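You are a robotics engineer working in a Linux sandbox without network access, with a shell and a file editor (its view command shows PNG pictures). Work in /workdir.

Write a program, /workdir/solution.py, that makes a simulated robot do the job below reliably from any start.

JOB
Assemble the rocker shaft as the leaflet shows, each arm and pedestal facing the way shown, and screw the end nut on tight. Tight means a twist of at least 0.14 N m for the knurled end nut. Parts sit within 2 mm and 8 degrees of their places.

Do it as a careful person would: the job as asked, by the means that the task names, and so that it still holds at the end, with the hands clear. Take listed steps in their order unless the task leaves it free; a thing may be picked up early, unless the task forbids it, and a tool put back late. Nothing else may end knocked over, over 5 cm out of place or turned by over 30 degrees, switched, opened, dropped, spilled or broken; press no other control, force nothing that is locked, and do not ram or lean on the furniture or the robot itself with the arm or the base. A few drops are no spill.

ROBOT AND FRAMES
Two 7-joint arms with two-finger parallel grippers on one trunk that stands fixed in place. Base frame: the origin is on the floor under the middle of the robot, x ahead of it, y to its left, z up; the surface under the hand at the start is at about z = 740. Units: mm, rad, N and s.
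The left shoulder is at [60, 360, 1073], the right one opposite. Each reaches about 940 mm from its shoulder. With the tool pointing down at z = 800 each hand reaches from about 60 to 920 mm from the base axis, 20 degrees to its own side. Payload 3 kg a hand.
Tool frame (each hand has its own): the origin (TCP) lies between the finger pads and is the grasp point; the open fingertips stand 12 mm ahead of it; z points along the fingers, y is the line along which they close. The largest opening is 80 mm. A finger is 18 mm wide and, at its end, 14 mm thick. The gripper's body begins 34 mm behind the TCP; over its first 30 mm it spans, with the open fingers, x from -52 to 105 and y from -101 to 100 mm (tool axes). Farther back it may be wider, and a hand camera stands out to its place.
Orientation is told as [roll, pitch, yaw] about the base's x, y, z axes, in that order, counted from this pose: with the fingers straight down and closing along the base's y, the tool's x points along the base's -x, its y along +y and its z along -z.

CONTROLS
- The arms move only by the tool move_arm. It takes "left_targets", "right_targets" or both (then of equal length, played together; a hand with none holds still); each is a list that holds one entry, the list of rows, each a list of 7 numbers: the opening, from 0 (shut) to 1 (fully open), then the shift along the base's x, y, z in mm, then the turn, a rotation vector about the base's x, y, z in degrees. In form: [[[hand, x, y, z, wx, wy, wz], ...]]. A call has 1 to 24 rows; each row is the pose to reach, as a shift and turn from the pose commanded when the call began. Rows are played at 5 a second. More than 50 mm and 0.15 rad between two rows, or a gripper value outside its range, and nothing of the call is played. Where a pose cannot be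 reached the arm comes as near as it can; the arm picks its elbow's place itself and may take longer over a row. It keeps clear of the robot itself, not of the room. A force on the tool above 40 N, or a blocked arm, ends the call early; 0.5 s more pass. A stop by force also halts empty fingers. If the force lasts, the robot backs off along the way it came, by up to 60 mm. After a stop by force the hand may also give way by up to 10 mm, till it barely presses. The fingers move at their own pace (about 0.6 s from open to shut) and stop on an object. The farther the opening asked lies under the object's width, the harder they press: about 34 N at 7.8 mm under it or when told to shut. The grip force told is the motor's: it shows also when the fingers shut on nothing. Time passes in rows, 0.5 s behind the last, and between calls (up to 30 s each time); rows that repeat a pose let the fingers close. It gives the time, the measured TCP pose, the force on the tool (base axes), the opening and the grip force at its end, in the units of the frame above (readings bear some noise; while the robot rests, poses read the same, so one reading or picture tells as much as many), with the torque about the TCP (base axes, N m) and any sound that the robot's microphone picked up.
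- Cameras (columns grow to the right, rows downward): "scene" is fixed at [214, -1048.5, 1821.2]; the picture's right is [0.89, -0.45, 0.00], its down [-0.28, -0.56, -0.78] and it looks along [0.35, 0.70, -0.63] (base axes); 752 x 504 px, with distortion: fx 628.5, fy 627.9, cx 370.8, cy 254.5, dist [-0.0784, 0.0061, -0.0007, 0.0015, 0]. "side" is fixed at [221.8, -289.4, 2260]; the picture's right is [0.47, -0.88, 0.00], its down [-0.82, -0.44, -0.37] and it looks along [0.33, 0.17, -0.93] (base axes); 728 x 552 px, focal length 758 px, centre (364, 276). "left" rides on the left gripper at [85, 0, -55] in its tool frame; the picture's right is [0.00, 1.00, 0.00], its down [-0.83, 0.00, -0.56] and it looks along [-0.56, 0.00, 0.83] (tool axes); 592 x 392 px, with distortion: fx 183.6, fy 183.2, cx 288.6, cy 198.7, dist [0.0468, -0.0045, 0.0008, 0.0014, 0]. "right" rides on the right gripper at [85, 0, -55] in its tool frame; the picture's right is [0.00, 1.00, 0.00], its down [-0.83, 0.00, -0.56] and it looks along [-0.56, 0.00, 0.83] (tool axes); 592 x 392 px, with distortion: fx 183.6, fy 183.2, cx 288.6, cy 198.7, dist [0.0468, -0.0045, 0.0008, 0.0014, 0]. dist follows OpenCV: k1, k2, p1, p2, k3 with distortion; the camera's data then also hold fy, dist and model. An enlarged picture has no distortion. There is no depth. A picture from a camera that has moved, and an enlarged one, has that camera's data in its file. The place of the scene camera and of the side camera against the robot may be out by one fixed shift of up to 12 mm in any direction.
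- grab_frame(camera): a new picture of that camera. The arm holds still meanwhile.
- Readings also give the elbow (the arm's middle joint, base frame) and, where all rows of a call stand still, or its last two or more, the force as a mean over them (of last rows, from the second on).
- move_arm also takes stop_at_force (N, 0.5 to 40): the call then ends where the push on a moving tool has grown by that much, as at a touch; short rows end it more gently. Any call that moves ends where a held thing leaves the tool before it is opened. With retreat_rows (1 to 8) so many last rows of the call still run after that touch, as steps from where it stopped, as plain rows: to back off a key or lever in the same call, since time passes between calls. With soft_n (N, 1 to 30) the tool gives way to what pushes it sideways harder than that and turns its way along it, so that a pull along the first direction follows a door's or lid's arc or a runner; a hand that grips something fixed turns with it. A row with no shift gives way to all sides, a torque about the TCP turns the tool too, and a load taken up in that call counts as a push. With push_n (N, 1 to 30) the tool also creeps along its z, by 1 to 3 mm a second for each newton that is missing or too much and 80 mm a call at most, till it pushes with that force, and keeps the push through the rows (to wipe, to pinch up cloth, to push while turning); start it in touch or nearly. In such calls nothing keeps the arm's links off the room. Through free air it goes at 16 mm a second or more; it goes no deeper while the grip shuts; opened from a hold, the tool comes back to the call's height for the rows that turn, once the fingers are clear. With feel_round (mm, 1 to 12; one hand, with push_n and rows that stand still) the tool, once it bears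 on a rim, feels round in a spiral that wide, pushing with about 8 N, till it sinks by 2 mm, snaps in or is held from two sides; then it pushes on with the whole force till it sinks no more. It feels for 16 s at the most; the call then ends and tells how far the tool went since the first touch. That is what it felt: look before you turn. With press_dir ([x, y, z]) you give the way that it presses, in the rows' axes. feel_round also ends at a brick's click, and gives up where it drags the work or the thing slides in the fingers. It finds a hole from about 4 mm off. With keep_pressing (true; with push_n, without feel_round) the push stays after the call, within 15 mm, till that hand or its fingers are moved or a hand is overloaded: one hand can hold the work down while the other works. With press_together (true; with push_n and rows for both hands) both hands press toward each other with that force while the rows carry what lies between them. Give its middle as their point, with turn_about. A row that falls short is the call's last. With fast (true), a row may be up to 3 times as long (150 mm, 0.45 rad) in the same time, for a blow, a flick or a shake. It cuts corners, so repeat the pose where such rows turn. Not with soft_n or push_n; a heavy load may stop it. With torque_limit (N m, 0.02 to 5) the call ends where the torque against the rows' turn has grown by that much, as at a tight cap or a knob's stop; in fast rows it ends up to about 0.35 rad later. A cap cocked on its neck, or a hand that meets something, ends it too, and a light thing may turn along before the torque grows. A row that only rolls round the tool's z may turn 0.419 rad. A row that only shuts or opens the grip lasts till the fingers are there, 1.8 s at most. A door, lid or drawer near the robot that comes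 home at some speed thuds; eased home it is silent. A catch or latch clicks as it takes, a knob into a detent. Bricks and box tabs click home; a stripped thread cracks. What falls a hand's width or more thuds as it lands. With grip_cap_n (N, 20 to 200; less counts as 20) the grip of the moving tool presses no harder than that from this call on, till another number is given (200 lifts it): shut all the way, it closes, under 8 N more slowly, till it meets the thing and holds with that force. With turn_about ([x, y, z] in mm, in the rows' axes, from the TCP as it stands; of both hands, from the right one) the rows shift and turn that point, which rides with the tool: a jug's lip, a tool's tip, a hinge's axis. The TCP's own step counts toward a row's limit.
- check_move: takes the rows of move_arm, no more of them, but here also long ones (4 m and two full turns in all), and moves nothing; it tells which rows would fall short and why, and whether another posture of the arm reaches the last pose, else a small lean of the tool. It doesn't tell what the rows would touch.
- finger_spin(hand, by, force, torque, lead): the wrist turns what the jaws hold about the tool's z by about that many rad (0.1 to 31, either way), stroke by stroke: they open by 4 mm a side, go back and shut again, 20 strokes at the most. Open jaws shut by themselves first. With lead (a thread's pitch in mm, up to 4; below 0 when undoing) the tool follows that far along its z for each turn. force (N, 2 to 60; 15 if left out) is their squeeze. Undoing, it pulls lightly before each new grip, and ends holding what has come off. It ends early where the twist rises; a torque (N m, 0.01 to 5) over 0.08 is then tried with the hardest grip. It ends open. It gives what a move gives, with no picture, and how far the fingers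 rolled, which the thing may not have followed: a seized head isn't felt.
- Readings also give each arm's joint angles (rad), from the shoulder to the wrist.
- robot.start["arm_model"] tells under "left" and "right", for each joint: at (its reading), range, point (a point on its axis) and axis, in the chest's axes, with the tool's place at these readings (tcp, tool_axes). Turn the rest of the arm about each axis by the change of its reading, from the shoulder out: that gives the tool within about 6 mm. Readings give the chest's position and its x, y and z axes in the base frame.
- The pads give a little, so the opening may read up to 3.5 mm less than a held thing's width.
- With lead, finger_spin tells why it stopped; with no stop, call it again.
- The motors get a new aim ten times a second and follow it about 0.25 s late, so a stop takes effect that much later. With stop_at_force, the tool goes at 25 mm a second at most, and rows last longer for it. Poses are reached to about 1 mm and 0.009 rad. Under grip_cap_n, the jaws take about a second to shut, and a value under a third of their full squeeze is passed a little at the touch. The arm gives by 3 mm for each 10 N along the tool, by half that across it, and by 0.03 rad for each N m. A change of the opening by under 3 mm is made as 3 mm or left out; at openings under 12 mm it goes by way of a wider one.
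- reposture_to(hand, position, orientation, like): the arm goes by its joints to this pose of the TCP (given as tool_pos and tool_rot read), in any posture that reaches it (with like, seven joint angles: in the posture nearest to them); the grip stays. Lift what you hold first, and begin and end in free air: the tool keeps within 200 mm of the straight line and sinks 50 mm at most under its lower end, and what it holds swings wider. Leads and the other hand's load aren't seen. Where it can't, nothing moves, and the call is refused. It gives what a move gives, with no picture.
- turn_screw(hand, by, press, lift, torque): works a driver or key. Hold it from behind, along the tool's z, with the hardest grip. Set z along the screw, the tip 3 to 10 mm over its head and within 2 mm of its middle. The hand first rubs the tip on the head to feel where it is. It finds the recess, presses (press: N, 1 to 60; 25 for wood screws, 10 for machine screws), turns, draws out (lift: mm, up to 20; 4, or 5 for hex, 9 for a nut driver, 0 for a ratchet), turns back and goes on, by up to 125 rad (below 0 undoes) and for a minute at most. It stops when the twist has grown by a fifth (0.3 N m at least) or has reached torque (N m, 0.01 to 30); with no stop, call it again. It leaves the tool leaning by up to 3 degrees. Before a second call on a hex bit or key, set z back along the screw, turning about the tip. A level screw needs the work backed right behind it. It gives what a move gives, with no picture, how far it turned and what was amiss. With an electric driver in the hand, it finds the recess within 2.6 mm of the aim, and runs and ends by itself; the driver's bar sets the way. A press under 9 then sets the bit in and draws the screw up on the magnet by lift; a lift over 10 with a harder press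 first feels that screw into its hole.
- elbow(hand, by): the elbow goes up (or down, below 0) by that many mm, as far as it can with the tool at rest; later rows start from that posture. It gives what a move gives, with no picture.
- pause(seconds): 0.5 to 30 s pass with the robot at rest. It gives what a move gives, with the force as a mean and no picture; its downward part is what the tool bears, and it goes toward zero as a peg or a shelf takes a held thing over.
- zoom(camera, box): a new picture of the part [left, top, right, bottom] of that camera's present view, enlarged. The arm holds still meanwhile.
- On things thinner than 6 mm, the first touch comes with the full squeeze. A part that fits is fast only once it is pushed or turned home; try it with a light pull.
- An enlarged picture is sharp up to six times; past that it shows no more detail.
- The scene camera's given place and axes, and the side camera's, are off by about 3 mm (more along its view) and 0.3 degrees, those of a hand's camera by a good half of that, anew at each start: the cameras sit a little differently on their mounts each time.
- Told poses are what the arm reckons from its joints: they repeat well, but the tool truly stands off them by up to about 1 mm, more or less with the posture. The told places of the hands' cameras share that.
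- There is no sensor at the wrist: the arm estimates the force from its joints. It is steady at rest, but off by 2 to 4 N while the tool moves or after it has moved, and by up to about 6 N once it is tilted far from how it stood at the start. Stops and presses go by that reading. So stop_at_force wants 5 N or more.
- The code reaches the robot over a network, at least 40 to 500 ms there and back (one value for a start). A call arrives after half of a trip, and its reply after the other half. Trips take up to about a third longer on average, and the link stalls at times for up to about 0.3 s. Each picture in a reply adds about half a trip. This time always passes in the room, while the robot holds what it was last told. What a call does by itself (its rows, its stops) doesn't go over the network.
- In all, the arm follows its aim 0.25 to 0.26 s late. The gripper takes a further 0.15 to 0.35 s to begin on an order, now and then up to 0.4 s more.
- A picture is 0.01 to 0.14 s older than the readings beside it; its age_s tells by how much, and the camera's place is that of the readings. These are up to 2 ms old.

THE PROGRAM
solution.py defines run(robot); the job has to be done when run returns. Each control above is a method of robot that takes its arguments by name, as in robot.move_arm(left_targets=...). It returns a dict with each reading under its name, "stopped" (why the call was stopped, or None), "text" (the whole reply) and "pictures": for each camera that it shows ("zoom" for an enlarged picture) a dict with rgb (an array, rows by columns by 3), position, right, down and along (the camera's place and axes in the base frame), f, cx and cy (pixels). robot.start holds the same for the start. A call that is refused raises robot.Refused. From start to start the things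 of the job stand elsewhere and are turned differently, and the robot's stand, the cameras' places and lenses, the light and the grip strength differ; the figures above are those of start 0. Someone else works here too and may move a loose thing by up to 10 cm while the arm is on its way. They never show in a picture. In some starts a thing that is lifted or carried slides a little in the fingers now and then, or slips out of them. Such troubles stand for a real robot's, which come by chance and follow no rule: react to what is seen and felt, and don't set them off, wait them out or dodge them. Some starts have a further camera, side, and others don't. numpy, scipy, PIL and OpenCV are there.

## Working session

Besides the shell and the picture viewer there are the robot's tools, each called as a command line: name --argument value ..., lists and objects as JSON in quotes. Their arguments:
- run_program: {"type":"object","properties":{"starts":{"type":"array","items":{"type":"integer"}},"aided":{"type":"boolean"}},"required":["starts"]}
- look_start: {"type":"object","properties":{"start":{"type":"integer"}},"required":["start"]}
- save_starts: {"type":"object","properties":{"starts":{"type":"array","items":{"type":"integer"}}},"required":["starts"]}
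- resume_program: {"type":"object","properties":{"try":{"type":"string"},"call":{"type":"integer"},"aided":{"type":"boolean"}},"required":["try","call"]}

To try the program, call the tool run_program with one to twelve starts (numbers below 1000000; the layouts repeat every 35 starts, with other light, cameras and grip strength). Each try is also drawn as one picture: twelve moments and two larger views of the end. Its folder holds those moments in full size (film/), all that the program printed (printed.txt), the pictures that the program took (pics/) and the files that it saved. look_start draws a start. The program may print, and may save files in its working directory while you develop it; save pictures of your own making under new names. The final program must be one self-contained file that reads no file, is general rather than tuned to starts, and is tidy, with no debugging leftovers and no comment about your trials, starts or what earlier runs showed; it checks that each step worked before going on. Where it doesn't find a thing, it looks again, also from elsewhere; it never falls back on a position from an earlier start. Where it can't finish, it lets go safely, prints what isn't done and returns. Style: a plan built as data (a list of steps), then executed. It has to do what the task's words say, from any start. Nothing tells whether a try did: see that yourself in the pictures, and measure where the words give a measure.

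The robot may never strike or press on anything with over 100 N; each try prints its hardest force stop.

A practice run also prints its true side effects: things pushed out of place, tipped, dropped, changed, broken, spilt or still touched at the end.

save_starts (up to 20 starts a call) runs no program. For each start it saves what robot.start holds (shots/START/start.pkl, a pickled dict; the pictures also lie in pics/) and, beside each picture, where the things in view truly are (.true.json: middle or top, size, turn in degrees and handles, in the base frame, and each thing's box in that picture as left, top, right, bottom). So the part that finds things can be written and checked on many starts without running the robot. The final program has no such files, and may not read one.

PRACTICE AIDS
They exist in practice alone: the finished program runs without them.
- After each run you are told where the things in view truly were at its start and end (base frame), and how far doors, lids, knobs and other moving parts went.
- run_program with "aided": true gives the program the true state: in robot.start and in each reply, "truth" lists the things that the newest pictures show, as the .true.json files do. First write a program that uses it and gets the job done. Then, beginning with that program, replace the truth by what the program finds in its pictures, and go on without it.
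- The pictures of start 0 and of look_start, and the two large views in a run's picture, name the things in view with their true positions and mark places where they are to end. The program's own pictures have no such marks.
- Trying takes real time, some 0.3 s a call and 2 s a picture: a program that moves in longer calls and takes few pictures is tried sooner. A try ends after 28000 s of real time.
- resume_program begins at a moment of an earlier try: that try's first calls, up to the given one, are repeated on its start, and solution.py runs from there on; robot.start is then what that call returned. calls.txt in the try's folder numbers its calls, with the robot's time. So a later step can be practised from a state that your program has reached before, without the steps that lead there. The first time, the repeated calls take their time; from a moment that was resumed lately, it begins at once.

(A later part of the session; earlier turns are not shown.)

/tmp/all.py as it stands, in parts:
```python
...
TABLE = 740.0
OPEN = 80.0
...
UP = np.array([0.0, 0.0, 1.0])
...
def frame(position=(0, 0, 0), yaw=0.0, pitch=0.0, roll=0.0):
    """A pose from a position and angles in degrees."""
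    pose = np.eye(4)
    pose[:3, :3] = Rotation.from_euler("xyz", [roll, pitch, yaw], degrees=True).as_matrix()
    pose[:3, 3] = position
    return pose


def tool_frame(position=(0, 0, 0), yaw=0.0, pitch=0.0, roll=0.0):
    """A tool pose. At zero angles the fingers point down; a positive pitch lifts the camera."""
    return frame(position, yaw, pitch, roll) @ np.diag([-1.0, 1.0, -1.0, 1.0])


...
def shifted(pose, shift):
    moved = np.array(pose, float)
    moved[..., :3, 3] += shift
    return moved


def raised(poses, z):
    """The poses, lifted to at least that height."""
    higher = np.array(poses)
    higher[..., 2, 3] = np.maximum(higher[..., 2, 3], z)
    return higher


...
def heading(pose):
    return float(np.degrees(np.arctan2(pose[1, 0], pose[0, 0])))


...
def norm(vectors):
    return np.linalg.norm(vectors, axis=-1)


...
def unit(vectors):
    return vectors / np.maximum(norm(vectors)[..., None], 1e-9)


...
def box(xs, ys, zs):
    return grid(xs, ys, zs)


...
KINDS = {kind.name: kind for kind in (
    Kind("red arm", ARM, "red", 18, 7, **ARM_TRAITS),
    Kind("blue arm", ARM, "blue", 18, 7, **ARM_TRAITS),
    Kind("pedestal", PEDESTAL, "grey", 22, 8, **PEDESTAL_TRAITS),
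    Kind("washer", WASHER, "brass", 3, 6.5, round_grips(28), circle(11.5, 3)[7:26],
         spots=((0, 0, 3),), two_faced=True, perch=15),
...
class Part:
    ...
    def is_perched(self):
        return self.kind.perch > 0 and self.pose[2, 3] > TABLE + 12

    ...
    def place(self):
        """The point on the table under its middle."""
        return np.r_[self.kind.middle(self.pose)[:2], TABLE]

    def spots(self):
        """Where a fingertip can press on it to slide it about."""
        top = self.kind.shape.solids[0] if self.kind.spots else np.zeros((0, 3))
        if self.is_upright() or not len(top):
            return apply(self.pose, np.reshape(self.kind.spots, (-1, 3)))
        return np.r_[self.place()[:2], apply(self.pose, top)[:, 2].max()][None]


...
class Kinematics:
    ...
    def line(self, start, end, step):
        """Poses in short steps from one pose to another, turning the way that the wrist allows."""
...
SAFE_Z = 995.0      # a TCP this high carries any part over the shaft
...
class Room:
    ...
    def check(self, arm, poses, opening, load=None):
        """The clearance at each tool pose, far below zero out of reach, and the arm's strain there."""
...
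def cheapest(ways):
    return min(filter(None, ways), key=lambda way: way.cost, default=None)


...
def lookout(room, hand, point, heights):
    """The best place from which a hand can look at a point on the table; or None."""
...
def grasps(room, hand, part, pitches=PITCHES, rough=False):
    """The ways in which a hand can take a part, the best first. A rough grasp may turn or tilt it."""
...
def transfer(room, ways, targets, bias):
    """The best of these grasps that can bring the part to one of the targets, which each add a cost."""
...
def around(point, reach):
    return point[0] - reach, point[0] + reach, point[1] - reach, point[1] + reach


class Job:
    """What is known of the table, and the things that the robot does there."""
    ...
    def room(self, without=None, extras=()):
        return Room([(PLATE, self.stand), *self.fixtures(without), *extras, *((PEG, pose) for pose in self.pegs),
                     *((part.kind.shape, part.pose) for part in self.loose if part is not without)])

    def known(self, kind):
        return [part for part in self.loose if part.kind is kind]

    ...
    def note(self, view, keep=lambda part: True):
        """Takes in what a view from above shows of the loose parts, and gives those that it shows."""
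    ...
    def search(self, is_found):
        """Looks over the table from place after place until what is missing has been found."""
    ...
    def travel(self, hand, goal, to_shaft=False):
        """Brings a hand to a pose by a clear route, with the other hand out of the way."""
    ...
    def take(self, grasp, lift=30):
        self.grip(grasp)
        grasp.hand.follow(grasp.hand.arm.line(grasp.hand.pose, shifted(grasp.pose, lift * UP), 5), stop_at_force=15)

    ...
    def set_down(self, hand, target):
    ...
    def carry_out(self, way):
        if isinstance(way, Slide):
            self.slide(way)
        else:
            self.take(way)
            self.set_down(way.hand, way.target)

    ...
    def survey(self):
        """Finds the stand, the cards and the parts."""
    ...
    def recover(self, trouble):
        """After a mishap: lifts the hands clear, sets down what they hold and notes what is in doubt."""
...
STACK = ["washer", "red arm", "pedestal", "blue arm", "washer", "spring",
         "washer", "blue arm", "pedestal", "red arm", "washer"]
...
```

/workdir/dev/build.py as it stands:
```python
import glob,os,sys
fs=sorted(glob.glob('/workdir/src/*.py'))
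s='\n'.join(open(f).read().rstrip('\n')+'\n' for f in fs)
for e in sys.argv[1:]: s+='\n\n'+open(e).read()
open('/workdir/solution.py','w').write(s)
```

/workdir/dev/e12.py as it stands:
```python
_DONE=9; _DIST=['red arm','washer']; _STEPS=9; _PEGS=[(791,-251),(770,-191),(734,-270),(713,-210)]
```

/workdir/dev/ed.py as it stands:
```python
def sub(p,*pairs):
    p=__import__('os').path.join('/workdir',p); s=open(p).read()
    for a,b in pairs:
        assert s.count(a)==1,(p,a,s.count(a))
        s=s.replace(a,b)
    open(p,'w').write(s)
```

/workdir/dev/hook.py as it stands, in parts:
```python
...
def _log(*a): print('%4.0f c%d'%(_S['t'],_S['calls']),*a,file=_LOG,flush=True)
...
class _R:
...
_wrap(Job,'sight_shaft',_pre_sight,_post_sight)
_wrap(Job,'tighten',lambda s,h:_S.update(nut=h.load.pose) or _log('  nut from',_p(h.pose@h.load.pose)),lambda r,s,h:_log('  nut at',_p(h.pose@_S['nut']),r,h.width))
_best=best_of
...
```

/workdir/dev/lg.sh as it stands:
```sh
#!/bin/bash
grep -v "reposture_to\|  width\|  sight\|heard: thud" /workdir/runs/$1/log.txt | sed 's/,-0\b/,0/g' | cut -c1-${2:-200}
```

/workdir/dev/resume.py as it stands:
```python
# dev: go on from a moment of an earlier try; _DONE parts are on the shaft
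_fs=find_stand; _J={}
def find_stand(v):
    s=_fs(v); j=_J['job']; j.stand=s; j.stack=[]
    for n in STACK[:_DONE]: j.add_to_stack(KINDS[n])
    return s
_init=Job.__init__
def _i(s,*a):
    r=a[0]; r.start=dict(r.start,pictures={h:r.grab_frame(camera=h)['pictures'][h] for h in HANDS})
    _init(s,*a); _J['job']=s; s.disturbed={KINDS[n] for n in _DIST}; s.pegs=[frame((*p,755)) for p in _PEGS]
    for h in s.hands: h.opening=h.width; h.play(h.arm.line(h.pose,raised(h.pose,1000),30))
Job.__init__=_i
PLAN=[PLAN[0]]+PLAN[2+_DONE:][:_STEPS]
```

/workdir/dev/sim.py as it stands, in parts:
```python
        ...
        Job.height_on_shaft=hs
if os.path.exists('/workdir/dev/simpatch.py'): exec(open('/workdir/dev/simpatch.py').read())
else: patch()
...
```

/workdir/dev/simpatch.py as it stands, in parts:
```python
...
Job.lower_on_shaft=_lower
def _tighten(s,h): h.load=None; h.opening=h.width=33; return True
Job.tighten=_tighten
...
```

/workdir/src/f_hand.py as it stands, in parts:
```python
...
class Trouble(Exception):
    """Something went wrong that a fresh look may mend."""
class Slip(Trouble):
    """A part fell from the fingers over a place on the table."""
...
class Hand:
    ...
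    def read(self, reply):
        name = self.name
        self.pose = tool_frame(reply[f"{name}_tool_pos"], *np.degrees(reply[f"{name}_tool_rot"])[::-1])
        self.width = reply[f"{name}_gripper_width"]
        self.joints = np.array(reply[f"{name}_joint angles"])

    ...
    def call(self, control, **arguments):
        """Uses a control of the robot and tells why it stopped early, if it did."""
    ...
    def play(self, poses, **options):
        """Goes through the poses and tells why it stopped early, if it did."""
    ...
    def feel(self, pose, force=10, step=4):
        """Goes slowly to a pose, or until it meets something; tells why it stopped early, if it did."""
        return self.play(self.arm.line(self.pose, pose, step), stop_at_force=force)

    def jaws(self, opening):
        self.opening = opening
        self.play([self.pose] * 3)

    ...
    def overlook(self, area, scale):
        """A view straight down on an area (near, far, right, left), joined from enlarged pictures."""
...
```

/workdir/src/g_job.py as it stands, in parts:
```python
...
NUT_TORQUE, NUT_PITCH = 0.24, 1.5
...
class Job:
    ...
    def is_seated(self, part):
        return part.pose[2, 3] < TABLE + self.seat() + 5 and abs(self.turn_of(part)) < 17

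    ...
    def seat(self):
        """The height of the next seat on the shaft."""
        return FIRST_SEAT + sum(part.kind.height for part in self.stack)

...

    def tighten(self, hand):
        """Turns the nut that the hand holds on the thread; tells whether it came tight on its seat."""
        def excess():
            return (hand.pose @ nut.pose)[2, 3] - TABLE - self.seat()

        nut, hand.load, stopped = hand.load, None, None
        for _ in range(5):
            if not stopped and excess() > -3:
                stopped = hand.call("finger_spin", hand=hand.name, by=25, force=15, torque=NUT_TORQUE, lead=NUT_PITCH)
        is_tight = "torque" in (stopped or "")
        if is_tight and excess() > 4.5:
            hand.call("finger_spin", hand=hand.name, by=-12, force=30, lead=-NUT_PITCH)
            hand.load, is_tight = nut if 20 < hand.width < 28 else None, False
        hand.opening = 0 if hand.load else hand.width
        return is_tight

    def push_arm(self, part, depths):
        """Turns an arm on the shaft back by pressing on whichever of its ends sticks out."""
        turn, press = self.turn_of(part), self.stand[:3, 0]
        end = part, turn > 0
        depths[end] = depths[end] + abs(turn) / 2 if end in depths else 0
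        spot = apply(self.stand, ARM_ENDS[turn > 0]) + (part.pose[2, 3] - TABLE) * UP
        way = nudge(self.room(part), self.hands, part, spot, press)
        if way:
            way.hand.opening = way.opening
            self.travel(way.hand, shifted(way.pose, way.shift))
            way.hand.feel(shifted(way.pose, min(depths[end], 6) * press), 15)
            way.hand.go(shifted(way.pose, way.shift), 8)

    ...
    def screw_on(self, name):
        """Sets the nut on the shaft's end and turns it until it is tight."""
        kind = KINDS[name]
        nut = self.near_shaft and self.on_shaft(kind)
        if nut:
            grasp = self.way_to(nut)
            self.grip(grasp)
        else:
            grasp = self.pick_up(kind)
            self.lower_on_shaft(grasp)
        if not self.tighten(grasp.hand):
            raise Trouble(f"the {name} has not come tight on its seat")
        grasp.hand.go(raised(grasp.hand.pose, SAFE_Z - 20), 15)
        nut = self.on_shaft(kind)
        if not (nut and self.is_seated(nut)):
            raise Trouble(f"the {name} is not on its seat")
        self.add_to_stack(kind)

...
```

```bash
cd /workdir; python3 - <<'EOF'
import sys; sys.path.insert(0,'dev')
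from ed import sub
s=open('src/g_job.py').read()
a=s.index('    def tighten('); b=s.index('    def push_arm(')
s=s[:a]+'''    def tighten(self, hand, loosen_first):
        """Turns the nut that the hand holds on the thread; tells whether the twist rose to the torque asked."""
        nut, hand.load, stopped = hand.load, None, None
        if loosen_first:
            hand.call("finger_spin", hand=hand.name, by=-6, force=30, lead=-NUT_PITCH)
        for _ in range(5):
            if not stopped and (hand.pose @ nut.pose)[2, 3] > TABLE + self.seat() - 5:
                stopped = hand.call("finger_spin", hand=hand.name, by=25, force=15, torque=NUT_TORQUE, lead=NUT_PITCH)
        hand.jaws(40)
        return "torque" in (stopped or "")

'''+s[b:]
open('src/g_job.py','w').write(s)
sub('src/g_job.py',('''        if not self.tighten(grasp.hand):
            raise Trouble(f"the {name} has not come tight on its seat")
''','''        is_tight = self.tighten(grasp.hand, loosen_first=nut and not self.is_seated(nut))
'''),('''        if not (nut and self.is_seated(nut)):
            raise Trouble(f"the {name} is not on its seat")
''','''        if not nut:
            raise Slip(f"the {name} is not on the shaft", self.stand[:3, 3])
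        if not (is_tight and self.is_seated(nut)):
            raise Trouble(f"the {name} has not come tight on its seat")
'''))
sub('dev/hook.py',("lambda s,h:_S.update(nut","lambda s,h,**k:_S.update(nut"),("lambda r,s,h:_log('  nut at'","lambda r,s,h,**k:_log('  nut at'"))
sub('dev/simpatch.py',("def _tighten(s,h):","def _tighten(s,h,**k):"))
EOF
for r in 156 157 159; do echo == $r; dev/lg.sh 020_start$r 400 | grep -v "  load\|let go" | sed -E 's/\|[-0-9]*,0,0\)/)/g' | cut -c1-170 | awk '/PRINT|SLIDE|stop:/{n=5} n>0{print; n--}' | head -62; done
```

```text
== 156
  65 c57    stop: move_arm stopped in row 5 (left hand): the held thing left the tool; the commanded pose is now the  ('l', [836.6, 121.1, 884.6], [1.7, 0.5, -0.5])
  65 c57 PRINT make_room - the pedestal slipped from the fingers
  65 c57 RECOVER ['(836.6,121.1,884.6|46,10,-14)', '(399.9,-520.0,1099.8)']
  72 c59 stand (671.3,70.2,740.0) cards ['(803.2,426.6,740.0|-6,29,0)', '(848.0,-194.2,740.0|-1,21,0)'] 11
  72 c59 look_over [837. 121. 740.]
  76 c65   saw v006_top pedestal(869.1,27.8,740.0)err(-2.9,0.5,0|0) end nut(792.9,34.4,740.0)err(-2.1,0.6,0|0)
 102 c75 SLIDE end nut left (791.6,0.5,799.1|177,-8,39) [-37. 139.   0.] cost 9.0 clear 8
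 118 c78    stop: move_arm stopped in row 7 (left hand): the force on the tool changed by as much as was asked; the c ('l', [791.9, 0.9, 801.7], [0.5, 0.8, 1.7])
 140 c89   saw v008_top end nut(767.8,124.7,740.0)err(-0.2,0.7,0|0)
 140 c89 TAKE end nut left (769.3,127.3,757.5|60,20,0) open 34.0 cost 11.3 to (483.1,0.0,757.5|-0,20,0)
 176 c101    stop: move_arm stopped in row 8 (left hand): the force on the tool changed by as much as was asked; the c ('l', [483.7, -0.7, 759.3], [-0.2, -0.2, 1.3])
 199 c112   saw v009_top pedestal(870.3,28.4,740.0)err(-1.7,0.1,0|0)
 199 c112 SLIDE pedestal right (861.6,31.4,810.2|-51,18,54) [-34.  34.   0.] cost 34.4 clear 5
 228 c121    stop: move_arm stopped in row 5 (right hand): the force on the tool changed by as much as was asked; the  ('r', [861.5, 31.7, 814.0], [1.1, -1.4, 1.6])
 265 c138   saw v010_top pedestal(869.7,25.8,740.0)err(0.5,0.2,0|-1)
 265 c138 SLIDE pedestal left (831.3,17.6,801.9|-27,-38,-46) [-25.  25.   0.] cost 43.2 clear 6
 293 c144    stop: move_arm stopped in row 6 (left hand): the force on the tool changed by as much as was asked; the c ('l', [831.6, 17.3, 805.0], [0.8, 2.1, 1.1])
 319 c155   saw v011_top pedestal(859.9,32.0,740.0)err(-2.2,0.1,0|-1)
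 319 c155 SLIDE pedestal left (836.1,12.0,812.2|-167,-12,59) [-54.  94.   0.] cost 15.9 clear 4
 344 c161    stop: move_arm stopped in row 6 (left hand): the force on the tool changed by as much as was asked; the c ('l', [836.8, 11.7, 815.4], [1.5, 1.9, 0.9])
 374 c174   saw v012_top
 374 c174 look_over [805. 125. 740.]
 380 c182   saw v013_top washer(761.0,-48.7,755.0)err(-3.0,0.7,0|-0) pedestal(854.6,46.4,740.0)err(-2.3,-1.1,0|0)
 394 c188   saw v014_top pedestal(854.8,46.9,740.0)err(-2.1,0.6,0|-1)
 394 c188 SLIDE pedestal left (852.9,39.3,807.4|37,34,-58) [-36.  62.   0.] cost 16.4 clear 5
 416 c193    stop: move_arm stopped in row 6 (left hand): the force on the tool changed by as much as was asked; the c ('l', [853.0, 39.1, 810.4], [0.3, 3.1, 0.5])
 431 c202   saw v015_top
 431 c202 look_over [819. 110. 740.]
 437 c210   saw v016_top washer(761.1,-49.5,755.0)err(-2.9,-1.5,0|-0) pedestal(849.2,56.3,740.0)err(-2.8,-1.1,0|0)
 461 c218   saw v017_top pedestal(851.9,57.5,740.0)err(-0.0,0.1,0|0)
 461 c218 SLIDE pedestal left (822.7,19.9,804.2|-180,1,42) [-42.  73.   0.] cost 12.9 clear 8
 474 c221    stop: move_arm stopped in row 5 (left hand): the force on the tool changed by as much as was asked; the c ('l', [822.8, 20.2, 807.5], [-0.5, 2.5, 2.2])
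 499 c233   saw v018_top
 499 c233 look_over [810. 131. 740.]
 506 c241   saw v019_top pedestal(842.8,68.9,740.0)err(-3.1,0.5,0|1)
 520 c247   saw v020_top pedestal(843.8,69.2,740.0)err(-2.0,0.3,0|2)
 520 c247 SLIDE pedestal left (820.0,32.8,806.2|-170,-11,45) [-42.  73.   0.] cost 9.9 clear 20
 546 c252    stop: move_arm stopped in row 5 (left hand): the force on the tool changed by as much as was asked; the c ('l', [820.2, 32.3, 809.4], [-0.9, 1.3, 0.5])
 561 c262   saw v021_top washer(707.7,-69.1,755.0)err(-0.3,0.9,0|-0)
 561 c262 TAKE washer left (707.7,-69.1,763.0) open 44.0 cost 5.0 to (671.3,70.2,916.0)
 578 c268    stop: move_arm stopped in row 3 (left hand): the held thing left the tool; the commanded pose is now the  ('l', [707.6, -69.2, 840.5], [0.1, -0.6, 0.0])
 578 c268 PRINT thread washer - the washer slipped from the fingers
 578 c268 RECOVER ['(707.6,-69.2,840.5)', '(399.9,-520.5,1100.6)']
 596 c275   seat v022_stand washer None
 596 c275 look_over [708. -69. 740.]
 600 c283   saw v023_top red arm(595.3,-80.1,740.0)err(-2.7,0.9,0|0) washer(784.6,-107.8,755.0)err(-2.4,0.2,0|-0) washer(761.6,-48.2,755.0)err(-2.4,0.2,0|-0) washer(728.8
 712 c354    stop: move_arm stopped in row 14 (left hand): the force on the tool changed by as much as was asked; the  ('l', [671.3, 70.2, 933.5], [0.3, -0.1, 1.5])
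 740 c370   seat v037_stand pedestal dz -0.3 turn -1 tilt 0
 745 c376   saw v038_top blue arm(575.8,188.8,740.0)err(-0.8,0.6,0|1)
 745 c376 TAKE blue arm left (576.9,188.3,756.4|-25,10,0) open 42.0 cost 8.0 to (669.7,69.2,931.4|-91,10,0)
 759 c382    stop: move_arm stopped in row 16 (left hand): the held thing left the tool; the commanded pose is now the ('l', [582.7, 180.6, 879.8], [-0.6, 0.6, 0.6])
 759 c382 PRINT thread blue arm - the blue arm slipped from the fingers
 759 c382 RECOVER ['(582.7,180.6,879.8|-90,10,0)', '(399.9,-520.5,1100.6)']
 772 c387   seat v039_stand blue arm None
 772 c387 look_over [583. 181. 740.]
 774 c395   saw v040_top blue arm(546.0,187.4,740.0)err(-3.0,0.7,0|0)
1059 c572 SLIDE pedestal left (850.2,55.0,807.8|-157,-8,48) [-58.  16.   0.] cost 9.5 clear 13
1075 c575    stop: move_arm stopped in row 7 (left hand): the force on the tool changed by as much as was asked; the c ('l', [850.7, 54.1, 809.5], [0.7, 2.6, 0.4])
1087 c583   saw v066_top pedestal(782.5,95.8,740.0)err(-0.3,0.3,0|-0)
1087 c583 TAKE pedestal left (784.0,97.8,758.6|-127,-18,0) open 44.0 cost 11.2 to (667.1,70.4,926.6|8,-18,0)
1128 c604   seat v069_stand pedestal dz 0.1 turn 1 tilt 0
1137 c611   saw v070_top red arm(715.9,393.2,740.0)err(0.1,0.7,0|0)
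== 157
 331 c211 PRINT thread spring - the jaws did not shut on the spring
 331 c211 RECOVER ['(400.5,520.6,1099.4)', '(679.8,-139.6,760.2)']
 346 c219   saw v027_top
 346 c219 look_over [ 680. -139.  740.]
 355 c228   saw v028_top washer(645.6,-201.9,755.0)err(-0.4,0.1,0|0) washer(640.0,-265.7,755.0)err(-0.0,0.3,0|0) spring(614.6,-149.5,739.7)err(-0.4,0.5,0|0)
 666 c417    stop: move_arm stopped in row 7 (left hand): the force on the tool changed by as much as was asked; the c ('l', [669.3, -30.7, 952.2], [0.6, 0.4, 1.3])
 666 c417   nut from (669.9,-30.7,935.0)
 730 c418    finger_spin ['fingers rolled: 19.897', 'strokes: 7']
 791 c419    finger_spin ['fingers rolled: 15.708', 'strokes: 6']
 827 c420    stop: finger_spin the twist at the wrist rose to the torque asked for ('l', [669.7, -30.2, 946.7], [0.2, 0.0, -0.3])
 827 c420    finger_spin ['fingers rolled: 3.857', 'strokes: 4', 'stopped: the twist at the wrist rose to the torque asked for']
 827 c420   nut at (669.5,-30.9,929.5) True 39.2
 834 c424   seat v057_stand end nut dz 3.0 turn 0 tilt 1
 837 c427   arms v058_stand [3.6, -0.8, 1.1, 1.1] true [3.0, -2.0, 0.0, -1.0]
 846 c432 PRINT Done: the rocker shaft is assembled and its nut is tight.
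== 159
  65 c53 SLIDE blue arm left (809.4,51.9,791.9|176,-3,33) [-35.   9.   0.] cost 15.5 clear 12
  76 c56    stop: move_arm stopped in row 6 (left hand): the force on the tool changed by as much as was asked; the c ('l', [809.6, 52.1, 793.1], [1.1, -0.1, 2.0])
  86 c64   saw v006_top blue arm(806.4,89.5,740.0)err(0.0,0.6,0|1)
  86 c64 TAKE blue arm left (806.9,91.1,762.6|162,0,14) open 42.0 cost 11.7 to (440.3,-121.7,762.6)
 116 c76    stop: move_arm stopped in row 8 (left hand): the force on the tool changed by as much as was asked; the c ('l', [440.0, -122.3, 764.8], [-1.3, -0.5, -0.8])
 129 c86   saw v007_top washer(659.2,-92.6,755.0)err(0.2,0.4,0|-0)
 135 c92   saw v008_top washer(638.6,-32.1,755.0)err(0.6,0.1,0|-0)
 135 c92 TAKE washer left (638.6,-32.1,763.0) open 44.0 cost 4.9 to (670.4,120.4,916.0)
 164 c110   seat v011_stand washer dz 0.6 turn -0 tilt 0
 242 c154    stop: move_arm stopped in row 12 (right hand): the held thing left the tool; the commanded pose is now th ('r', [526.1, 70.9, 799.9], [-0.4, -3.0, -0.4])
 242 c154 PRINT thread pedestal - the pedestal slipped from the fingers
 242 c154 RECOVER ['(399.9,520.0,1100.7)', '(526.1,70.9,799.9)']
 261 c161   seat v017_stand pedestal None
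 261 c161 look_over [526.  71. 740.]
 264 c169   saw v018_top blue arm(512.3,170.6,740.0)err(-0.1,0.8,0|1) washer(658.6,-92.4,755.0)err(-0.4,0.6,0|-0) washer(581.2,-51.3,755.0)err(0.2,0.3,0|-0) pedestal(522.
 315 c201    stop: move_arm stopped in row 13 (right hand): the held thing left the tool; the commanded pose is now th ('r', [545.2, 95.8, 980.9], [1.2, -2.0, -1.2])
 315 c201 PRINT thread pedestal - the pedestal slipped from the fingers
 315 c201 RECOVER ['(399.9,520.0,1100.7)', '(545.2,95.8,980.9)']
 322 c207   seat v022_stand pedestal None
 322 c207 look_over [545.  96. 740.]
 325 c215   saw v023_top blue arm(511.9,170.8,740.0)err(-0.4,1.0,0|1) washer(580.6,-51.0,755.0)err(-0.4,0.0,0|-0) pedestal(463.4,94.8,740.0)err(15.4,1.2,0|180) spring(498
 615 c389    stop: move_arm stopped in row 11 (left hand): the held thing left the tool; the commanded pose is now the ('l', [747.4, 120.8, 981.2], [-0.9, 0.1, -1.0])
 615 c389 PRINT thread pedestal - the pedestal slipped from the fingers
 615 c389 RECOVER ['(747.4,120.8,981.2|0,-18,0)', '(399.8,-519.9,1100.0)']
 623 c395   seat v049_stand pedestal None
 623 c395 look_over [747. 121. 740.]
 626 c401   saw v050_top pedestal(845.8,155.9,740.0)err(14.5,9.2,0|-180)
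 640 c407 SLIDE pedestal left (849.4,93.0,798.6|-152,-10,32) [-46. -12.   0.] cost 13.8 clear 4
 672 c414    stop: move_arm stopped in row 6 (left hand): the force on the tool changed by as much as was asked; the c ('l', [850.0, 93.0, 802.1], [1.4, -0.1, 0.0])
 695 c425   saw v052_top pedestal(847.5,162.9,740.0)err(14.2,9.3,0|-180)
 695 c425 SLIDE pedestal left (840.5,121.8,789.5|34,9,-20) [-25. -25.   0.] cost 18.8 clear 3
 713 c429    stop: move_arm stopped in row 6 (left hand): the force on the tool changed by as much as was asked; the c ('l', [840.9, 122.3, 792.9], [0.7, -1.1, -0.4])
 725 c438   saw v053_top pedestal(846.3,159.2,740.0)err(14.1,9.6,0|-179)
 725 c438 SLIDE pedestal left (824.0,150.5,810.9|168,24,-60) [-34. -34.   0.] cost 18.0 clear 3
 755 c444    stop: move_arm stopped in row 6 (left hand): the force on the tool changed by as much as was asked; the c ('l', [824.6, 150.2, 814.5], [-0.3, -0.1, -0.4])
 780 c455   saw v054_top pedestal(846.5,155.4,740.0)err(14.2,8.7,0|180)
 780 c455 SLIDE pedestal left (794.3,96.7,781.1|-55,-4,-11) [-12. -21.   0.] cost 19.0 clear 6
 803 c460    stop: move_arm stopped in row 5 (left hand): the force on the tool changed by as much as was asked; the c ('l', [794.7, 96.4, 785.1], [-0.5, 0.2, 1.1])
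 832 c471   saw v055_top pedestal(835.6,134.4,740.0)err(14.4,8.8,0|-180)
 832 c471 SLIDE pedestal left (823.6,93.9,793.8|-153,-12,25) [-35.   9.   0.] cost 10.7 clear 13
 848 c474    stop: move_arm stopped in row 6 (left hand): the force on the tool changed by as much as was asked; the c ('l', [824.0, 94.4, 797.1], [0.9, 1.4, 0.6])
 869 c485   saw v056_top pedestal(799.2,143.3,740.0)err(14.0,8.7,0|180)
 869 c485 TAKE pedestal left (800.3,144.3,758.9|42,10,0) open 44.0 cost 9.9 to (668.8,120.0,926.9|-171,10,0)
 912 c507   seat v059_stand pedestal dz 0.1 turn -1 tilt 0
 921 c514   saw v060_top red arm(613.6,416.3,740.0)err(-0.1,0.5,0|0)
 942 c522    stop: move_arm stopped in row 3 (left hand): the held thing left the tool; the commanded pose is now the  ('l', [648.8, 216.3, 977.8], [-0.3, 0.6, -2.2])
 942 c522 PRINT thread red arm - the red arm slipped from the fingers
 942 c522 RECOVER ['(648.8,216.3,977.8)', '(399.8,-519.9,1100.0)']
 952 c528   seat v061_stand red arm None
 952 c528 look_over [649. 216. 740.]
 955 c536   saw v062_top red arm(659.1,174.4,748.0)err(1.3,0.0,-2|1)
 977 c543 SLIDE red arm left (626.1,192.8,779.5|-91,-25,-6) [36. 62.  0.] cost 6.8 clear 12
 995 c546    stop: move_arm stopped in row 6 (left hand): the force on the tool changed by as much as was asked; the c ('l', [626.3, 192.9, 782.7], [0.1, 0.9, 0.4])
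1013 c556   saw v064_top
1013 c556 look_over [694. 234. 740.]
1018 c564   saw v065_top red arm(658.5,173.4,748.0)err(1.0,0.1,-2|1)
1039 c570   saw v066_top red arm(658.3,174.1,748.0)err(0.8,0.6,-2|1)
1039 c570 SLIDE red arm left (661.0,186.2,776.7|136,62,-1) [ 34. 128.   0.] cost 5.1 clear 11
1062 c574    stop: move_arm stopped in row 7 (left hand): the force on the tool changed by as much as was asked; the c ('l', [660.7, 185.5, 777.4], [1.9, 0.5, 0.2])
1083 c585   saw v067_top
1083 c585 look_over [692. 301. 740.]
1090 c593   saw v068_top red arm(662.9,210.1,740.0)err(1.4,0.5,4|5)
```

```bash
cd /workdir; cat > dev/e13.py <<'EOF'
def run(robot):
    robot=_R(robot); job=Job(robot,STACK+['end nut']); job.survey(); rng=np.random.default_rng(1)
    def look(part,hand):
        pl=lookout(job.room(),hand,part.place(),(900,950,1000)); job.travel(hand,pl.pose)
        f=job.note(hand.overlook(around(part.place(),130),1.6),lambda p:p.kind is part.kind and norm(p.place()-part.place())<120)
        return f[0]
    hand=job.hands[0]; home=np.array([520,60,740.])
    part=min(job.known(KINDS['pedestal']),key=lambda p:norm(p.place()-home))
    for o in list(job.loose):
        if o is not part and norm(o.place()-home)<190 and not o.is_perched():
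            try:
                g=cheapest(next(grasps(job.room(),h,o),None) for h in job.hands); job.take(g)
                job.set_down(g.hand,frame((430+rng.uniform(0,60),-200-60*_S.setdefault('k',0),740),heading(o.pose))); _S['k']+=1
            except Trouble as e: _log(e); job.recover(e)
    part=look(part,hand)
    for i in range(24):
        try:
            job.disturbed=set(); room=job.room(part); variant=i%3; spot=(0,0,0,1,1,1,0,0,0,4,4,4)[i%12]
            if variant==0:
                A=(rng.uniform(-180,180),rng.uniform(-30,30),rng.choice([-1,1])*rng.uniform(30,58))
            for k in range(40):
                T=tool_frame((0,0,0),*A); C=box((-9,9),(-54,-40,40,54),(12,))@T[:3,:3].T; w=np.exp(-C[:,2]+C[:,2].min())[:,None]
                pose=shifted(T,part.spots()[spot]-3*UP-(w*C).sum(0)/w.sum())
                d=unit(home-part.place()+np.r_[rng.normal(size=2)*15,0])*50
                if room.check(hand.arm,np.array([pose,shifted(pose,d),raised(pose,SAFE_Z)]),OPEN)[0].min()>8: break
                A=(rng.uniform(-180,180),A[1],A[2])
            hand.opening=OPEN; job.travel(hand,shifted(pose,15*UP)); F=lambda:np.round(_S['last']['left_force'],1).tolist()
            touched=hand.feel(shifted(pose,-5*UP),7); z=hand.pose[2,3]-pose[2,3]; f0=F(); p0=hand.pose
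            if variant==0:
                st=shifted(hand.pose,-1.5*UP); r=hand.play([st,*hand.arm.line(st,shifted(st,d),4)],stop_at_force=16); f1=None
            elif variant==1:
                st=shifted(hand.pose,-3*UP); hand.play([st,st]); f1=F(); dz=(hand.pose-st)[2,3]
                r=hand.play(hand.arm.line(hand.pose,shifted(hand.pose,d),4),stop_at_force=16); f1=f1+[round(dz,1)]
            else:
                r=hand.play([p0,p0,p0,*hand.arm.line(p0,shifted(p0,d),4)],push_n=8,press_dir=[0,0,-1]); f1=None
            f2=F(); m=(hand.pose-p0)[:3,3]; before=part.spots()[spot]
            part.pose=shifted(part.pose,d/2); hand.feel(shifted(hand.pose,25*UP),20); part=look(part,hand)
            _log('EXP var',variant,'spot',spot,np.round(A),'z%.1f'%z,'cmd',d[:2].round(),'hand',m.round(1),'part',(part.spots()[spot]-before)[:2].round(),'F',f0,f1,f2,(r or '')[:30])
        except Trouble as e: _log('EXP trouble',e); job.recover(e)
EOF
python3 dev/build.py dev/hook.py dev/e13.py
```

```text
(no output)
```

run_program --starts '[155]' --aided true

```text
start 155: the program crashed; ended at 35 s after 42 calls; force stops 0; side effects: none; picture: runs/024_start155/film.png
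truly, at the start (base frame, mm): shaft washer middle [791.0, -251.0, 756.0], turned -80.0 degrees; red rocker arm middle [483.0, 213.0, 749.0], turned 46.0 degrees; shaft pedestal middle [700.0, 153.0, 751.0], turned 73.0 degrees; blue rocker arm middle [633.0, 282.0, 749.0], turned -124.0 degrees; shaft washer middle [770.0, -191.0, 756.0], turned -69.0 degrees; spacer spring middle [649.0, -262.0, 752.0], turned 104.0 degrees; shaft washer middle [734.0, -270.0, 756.0], turned -72.0 degrees; blue rocker arm middle [485.0, -57.0, 749.0], turned -57.0 degrees; shaft pedestal middle [569.0, -134.0, 751.0], turned -25.0 degrees; red rocker arm middle [615.0, 55.0, 749.0], turned -154.0 degrees; shaft washer middle [713.0, -210.0, 756.0], turned -78.0 degrees; knurled end nut middle [465.0, -171.0, 749.0], turned -137.0 degrees
truly, at the end (base frame, mm): shaft washer middle [791.0, -251.0, 756.0], turned -80.0 degrees; red rocker arm middle [483.0, 213.0, 749.0], turned 46.0 degrees; shaft pedestal middle [700.0, 153.0, 751.0], turned 73.0 degrees; blue rocker arm middle [633.0, 282.0, 749.0], turned -124.0 degrees; shaft washer middle [770.0, -191.0, 756.0], turned -69.0 degrees; spacer spring middle [649.0, -262.0, 752.0], turned 104.0 degrees; shaft washer middle [734.0, -270.0, 756.0], turned -72.0 degrees; blue rocker arm middle [485.0, -57.0, 749.0], turned -57.0 degrees; shaft pedestal middle [569.0, -134.0, 751.0], turned -25.0 degrees; red rocker arm middle [615.0, 55.0, 749.0], turned -154.0 degrees; shaft washer middle [713.0, -210.0, 756.0], turned -78.0 degrees; knurled end nut middle [465.0, -171.0, 749.0], turned -137.0 degrees; washer rack middle [752.0, -231.0, 749.0], turned -72.0 degrees
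Traceback (most recent call last):
  File "solution.py", line 1941, in run
    g=cheapest(next(grasps(job.room(),h,o),None) for h in job.hands); job.take(g)
                                                                      ~~~~~~~~^^^
  File "solution.py", line 1533, in take
    self.grip(grasp)
    ~~~~~~~~~^^^^^^^
  File "solution.py", line 1869, in g
    if before: before(s,*a,**k)
               ~~~~~~^^^^^^^^^^
  File "solution.py", line 1887, in <lambda>
    _wrap(Job,'grip',lambda s,g:_log('TAKE',g.part.kind.name,g.hand.name,_p(g.pose),'open',g.opening,'cost %.1f'%g.cost,'to',_p(g.target@inverse(g.held))),lambda r,s,g:_log('  width',g.hand.width))
                                                                                                                                ~~~~~~~~^~~~~~~~~~~~~~~~
ValueError: matmul: Input operand 0 does not have enough dimensions (has 0, gufunc core with signature (n?,k),(k,m?)->(n?,m?) requires 1)
```

```bash
cd /workdir; sed -i 's/for h in job.hands); job.take(g)/for h in job.hands); g.target=o.pose; job.take(g)/' dev/e13.py; python3 dev/build.py dev/hook.py dev/e13.py
```

```text
(no output)
```

run_program --starts '[155]' --aided true

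```text
start 155: the program crashed; ended at 96 s after 66 calls; force stops 0; side effects: rk exhaust1 is still touched; rk exhaust9 is still touched; picture: runs/025_start155/film.png
truly, at the start (base frame, mm): shaft washer middle [791.0, -251.0, 756.0], turned -80.0 degrees; red rocker arm middle [483.0, 213.0, 749.0], turned 46.0 degrees; shaft pedestal middle [700.0, 153.0, 751.0], turned 73.0 degrees; blue rocker arm middle [633.0, 282.0, 749.0], turned -124.0 degrees; shaft washer middle [770.0, -191.0, 756.0], turned -69.0 degrees; spacer spring middle [649.0, -262.0, 752.0], turned 104.0 degrees; shaft washer middle [734.0, -270.0, 756.0], turned -72.0 degrees; blue rocker arm middle [485.0, -57.0, 749.0], turned -57.0 degrees; shaft pedestal middle [569.0, -134.0, 751.0], turned -25.0 degrees; red rocker arm middle [615.0, 55.0, 749.0], turned -154.0 degrees; shaft washer middle [713.0, -210.0, 756.0], turned -78.0 degrees; knurled end nut middle [465.0, -171.0, 749.0], turned -137.0 degrees
truly, at the end (base frame, mm): shaft washer middle [791.0, -251.0, 756.0], turned -80.0 degrees; red rocker arm middle [472.0, 80.0, 749.0], turned 36.0 degrees; shaft pedestal middle [700.0, 153.0, 751.0], turned 73.0 degrees; blue rocker arm middle [633.0, 282.0, 749.0], turned -124.0 degrees; shaft washer middle [770.0, -191.0, 756.0], turned -69.0 degrees; spacer spring middle [649.0, -262.0, 752.0], turned 104.0 degrees; shaft washer middle [734.0, -270.0, 756.0], turned -72.0 degrees; blue rocker arm middle [485.0, -57.0, 749.0], turned -57.0 degrees; shaft pedestal middle [569.0, -134.0, 751.0], turned -25.0 degrees; red rocker arm middle [446.0, 46.0, 756.0], turned -150.0 degrees; shaft washer middle [713.0, -210.0, 756.0], turned -78.0 degrees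; knurled end nut middle [465.0, -171.0, 749.0], turned -137.0 degrees; washer rack middle [752.0, -231.0, 749.0], turned -72.0 degrees
Traceback (most recent call last):
  File "solution.py", line 1942, in run
    job.set_down(g.hand,frame((430+rng.uniform(0,60),-200-60*_S.setdefault('k',0),740),heading(o.pose))); _S['k']+=1
    ~~~~~~~~~~~~^^^^^^^^^^^^^^^^^^^^^^^^^^^^^^^^^^^^^^^^^^^^^^^^^^^^^^^^^^^^^^^^^^^^^^^^^^^^^^^^^^^^^^^^
  File "solution.py", line 1557, in set_down
    raise Trouble(f"the {kind.name} did not reach the table")
<run_path>.Trouble: the red arm did not reach the table

During handling of the above exception, another exception occurred:

Traceback (most recent call last):
  File "solution.py", line 1943, in run
    except Trouble as e: _log(e); job.recover(e)
                                  ~~~~~~~~~~~^^^
  File "solution.py", line 1870, in g
    r=f(s,*a,**k)
  File "solution.py", line 1790, in recover
    self.set_down(hand, targets[costs.argmin()])
    ~~~~~~~~~~~~~^^^^^^^^^^^^^^^^^^^^^^^^^^^^^^^
  File "solution.py", line 1557, in set_down
    raise Trouble(f"the {kind.name} did not reach the table")
<run_path>.Trouble: the red arm did not reach the table
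```

```bash
cd /workdir; grep EXP $(ls -d runs/* | tail -1)/log.txt | cut -c10-220
```

```text
(no output)
```

```bash
cd /workdir; dev/lg.sh 025_start155 260 | tail -n +3; cat runs/025_start155/calls.txt | tail -22 | tr '\n' ';'
```

```text
  35 c42 TAKE red arm right (484.8,219.1,756.0|47,0,0) open 42.0 cost 5.2 to (484.8,219.1,756.0|47,0,0)
  50 c49    stop: move_arm stopped in row 9 (right hand): the held thing left the tool; the commanded pose is now the ('r', [475.0, 37.2, 800.3], [0.9, -0.1, -1.2])
  50 c49 the red arm slipped from the fingers
  50 c49 RECOVER ['(399.6,520.0,1100.2|0,0,0)', '(475.0,37.2,800.3|47,0,0)']
  60 c51 TAKE red arm right (608.5,50.3,756.0|26,0,0) open 42.0 cost 2.9 to (608.5,50.3,756.0|26,0,0)
  76 c59    stop: move_arm stopped in row 6 (right hand): the force on the tool changed by as much as was asked; the  ('r', [487.4, -200.7, 769.4], [0.6, 0.4, 0.8])
  77 c60    stop: move_arm stopped in row 3 (right hand): the force on the tool changed by as much as was asked; the  ('r', [488.1, -199.5, 769.3], [1.2, -0.5, 0.2])
  77 c60 the red arm did not reach the table
  77 c60 RECOVER ['(399.6,520.0,1100.2|0,0,0)', '(488.1,-199.5,769.3|26,0,0)']
  95 c65    stop: move_arm stopped in row 6 (right hand): the force on the tool changed by as much as was asked; the  ('r', [440.8, 40.7, 765.1], [0.6, -0.2, -0.7])
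  96 c66    stop: move_arm stopped in row 3 (right hand): the force on the tool changed by as much as was asked; the  ('r', [439.7, 40.4, 764.7], [1.0, 0.1, 0.0])
45 41.9 s move_arm;46 44.3 s move_arm;47 46.2 s move_arm;48 48.3 s move_arm;49 50.4 s move_arm;50 51.9 s move_arm;51 59.9 s move_arm;52 62.1 s move_arm;53 64.2 s move_arm;54 66.6 s move_arm;55 68.3 s move_arm;56 70.3 s move_arm;57 73.6 s move_arm;58 74.6 s move_arm;59 76.2 s move_arm;60 77.4 s move_arm;61 79.0 s move_arm;62 88.2 s move_arm;63 92.0 s move_arm;64 92.9 s move_arm;65 94.7 s move_arm;66 95.9 s move_arm;
```

View /workdir/runs/025_start155/film.png

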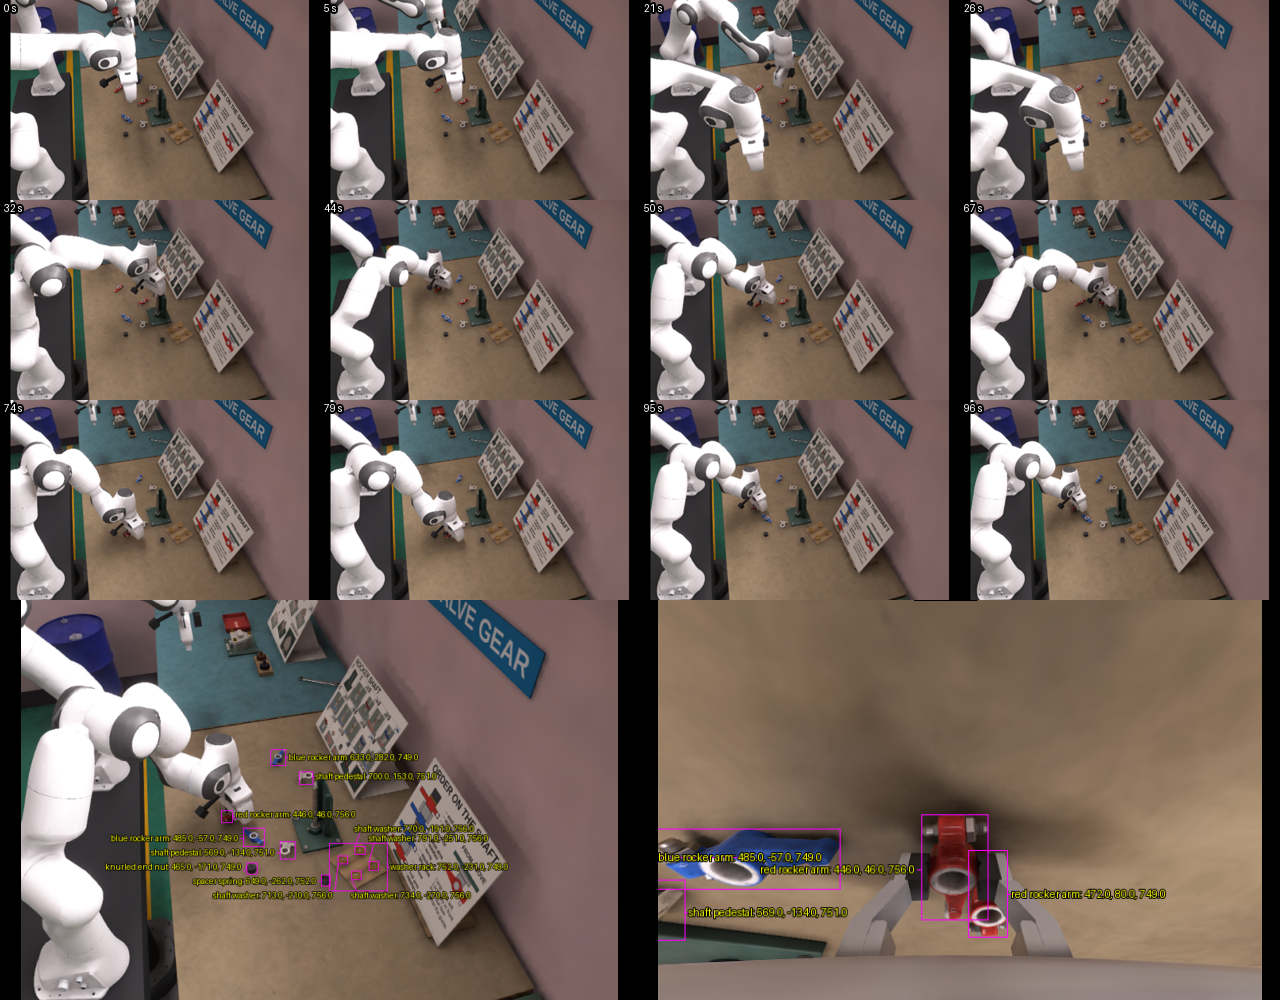

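```bash
cd /workdir; grep "seat" runs/020_start155/log.txt | sed -n 9,12p; python3 - <<'EOF'
s=open('/workdir/dev/e13.py').read()
a=s.index("    for o in list(job.loose):"); b=s.index("    part=look(part,hand)\n    for i")
s=s[:a]+'''    for _ in range(4):
        try:
            part=look(part,hand); job.carry_out(transfer(job.room(),grasps(job.room(),hand,part),frame(home)[None],0)); part=job.touched; break
        except Trouble as e: _log(e); job.recover(e); job.search(lambda:job.known(part.kind)); part=job.known(part.kind)[0]
'''+s[b:]
s=s.replace('[520,60,740.]','[510,20,740.]')
open('/workdir/dev/e13.py','w').write(s)
EOF
sed -i 's/_DONE=9; _DIST=.*_STEPS/_DONE=8; _DIST=["washer"]; _STEPS/' dev/e12.py; python3 dev/build.py dev/hook.py dev/e12.py dev/resume.py dev/e13.py
```

```text
 367 c287   seat v040_stand washer dz 0.1 turn 0 tilt 0
 415 c317   seat v044_stand blue arm dz -0.3 turn 1 tilt 0
 466 c346   seat v048_stand pedestal dz -0.2 turn 1 tilt 0
 499 c366   seat v050_stand red arm None
```

resume_program --try "020_start155" --call 317 --aided true

```text
start 155: the program crashed; ended at 1137 s after 379 calls; force stops 0; side effects: none; picture: runs/026_start155/film.png
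truly, at the start (base frame, mm): shaft washer middle [791.0, -251.0, 756.0], turned -80.0 degrees; red rocker arm middle [483.0, 213.0, 749.0], turned 46.0 degrees; shaft pedestal middle [700.0, 153.0, 751.0], turned 73.0 degrees; blue rocker arm middle [633.0, 282.0, 749.0], turned -124.0 degrees; shaft washer middle [770.0, -191.0, 756.0], turned -69.0 degrees; spacer spring middle [649.0, -262.0, 752.0], turned 104.0 degrees; shaft washer middle [734.0, -270.0, 756.0], turned -72.0 degrees; blue rocker arm middle [485.0, -57.0, 749.0], turned -57.0 degrees; shaft pedestal middle [569.0, -134.0, 751.0], turned -25.0 degrees; red rocker arm middle [615.0, 55.0, 749.0], turned -154.0 degrees; shaft washer middle [713.0, -210.0, 756.0], turned -78.0 degrees; knurled end nut middle [465.0, -171.0, 749.0], turned -137.0 degrees
truly, at the end (base frame, mm): shaft washer middle [774.0, -229.0, 747.0], turned -92.0 degrees; red rocker arm middle [483.0, 213.0, 749.0], turned 46.0 degrees; shaft pedestal middle [488.0, 15.0, 756.0], turned -87.0 degrees; blue rocker arm middle [668.0, -74.0, 874.0], turned -89.0 degrees; shaft washer middle [670.0, -80.0, 863.0], turned -105.0 degrees; spacer spring middle [670.0, -81.0, 850.0], turned 78.0 degrees; shaft washer middle [670.0, -80.0, 775.0], turned -105.0 degrees; blue rocker arm middle [668.0, -74.0, 826.0], turned -91.0 degrees; shaft pedestal middle [678.0, -80.0, 806.0], turned 88.0 degrees; red rocker arm middle [669.0, -74.0, 786.0], turned -93.0 degrees; shaft washer middle [670.0, -80.0, 836.0], turned -47.0 degrees; knurled end nut middle [465.0, -171.0, 749.0], turned -137.0 degrees; washer rack middle [752.0, -231.0, 749.0], turned -72.0 degrees; leaflet middle [910.0, 234.0, 873.0], turned -88.0 degrees
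Traceback (most recent call last):
  File "solution.py", line 1982, in run
    part.pose=shifted(part.pose,d/2); hand.feel(shifted(hand.pose,25*UP),20); part=look(part,hand)
                                                                                   ~~~~^^^^^^^^^^^
  File "solution.py", line 1953, in look
    return f[0]
           ~^^^
IndexError: list index out of range
```

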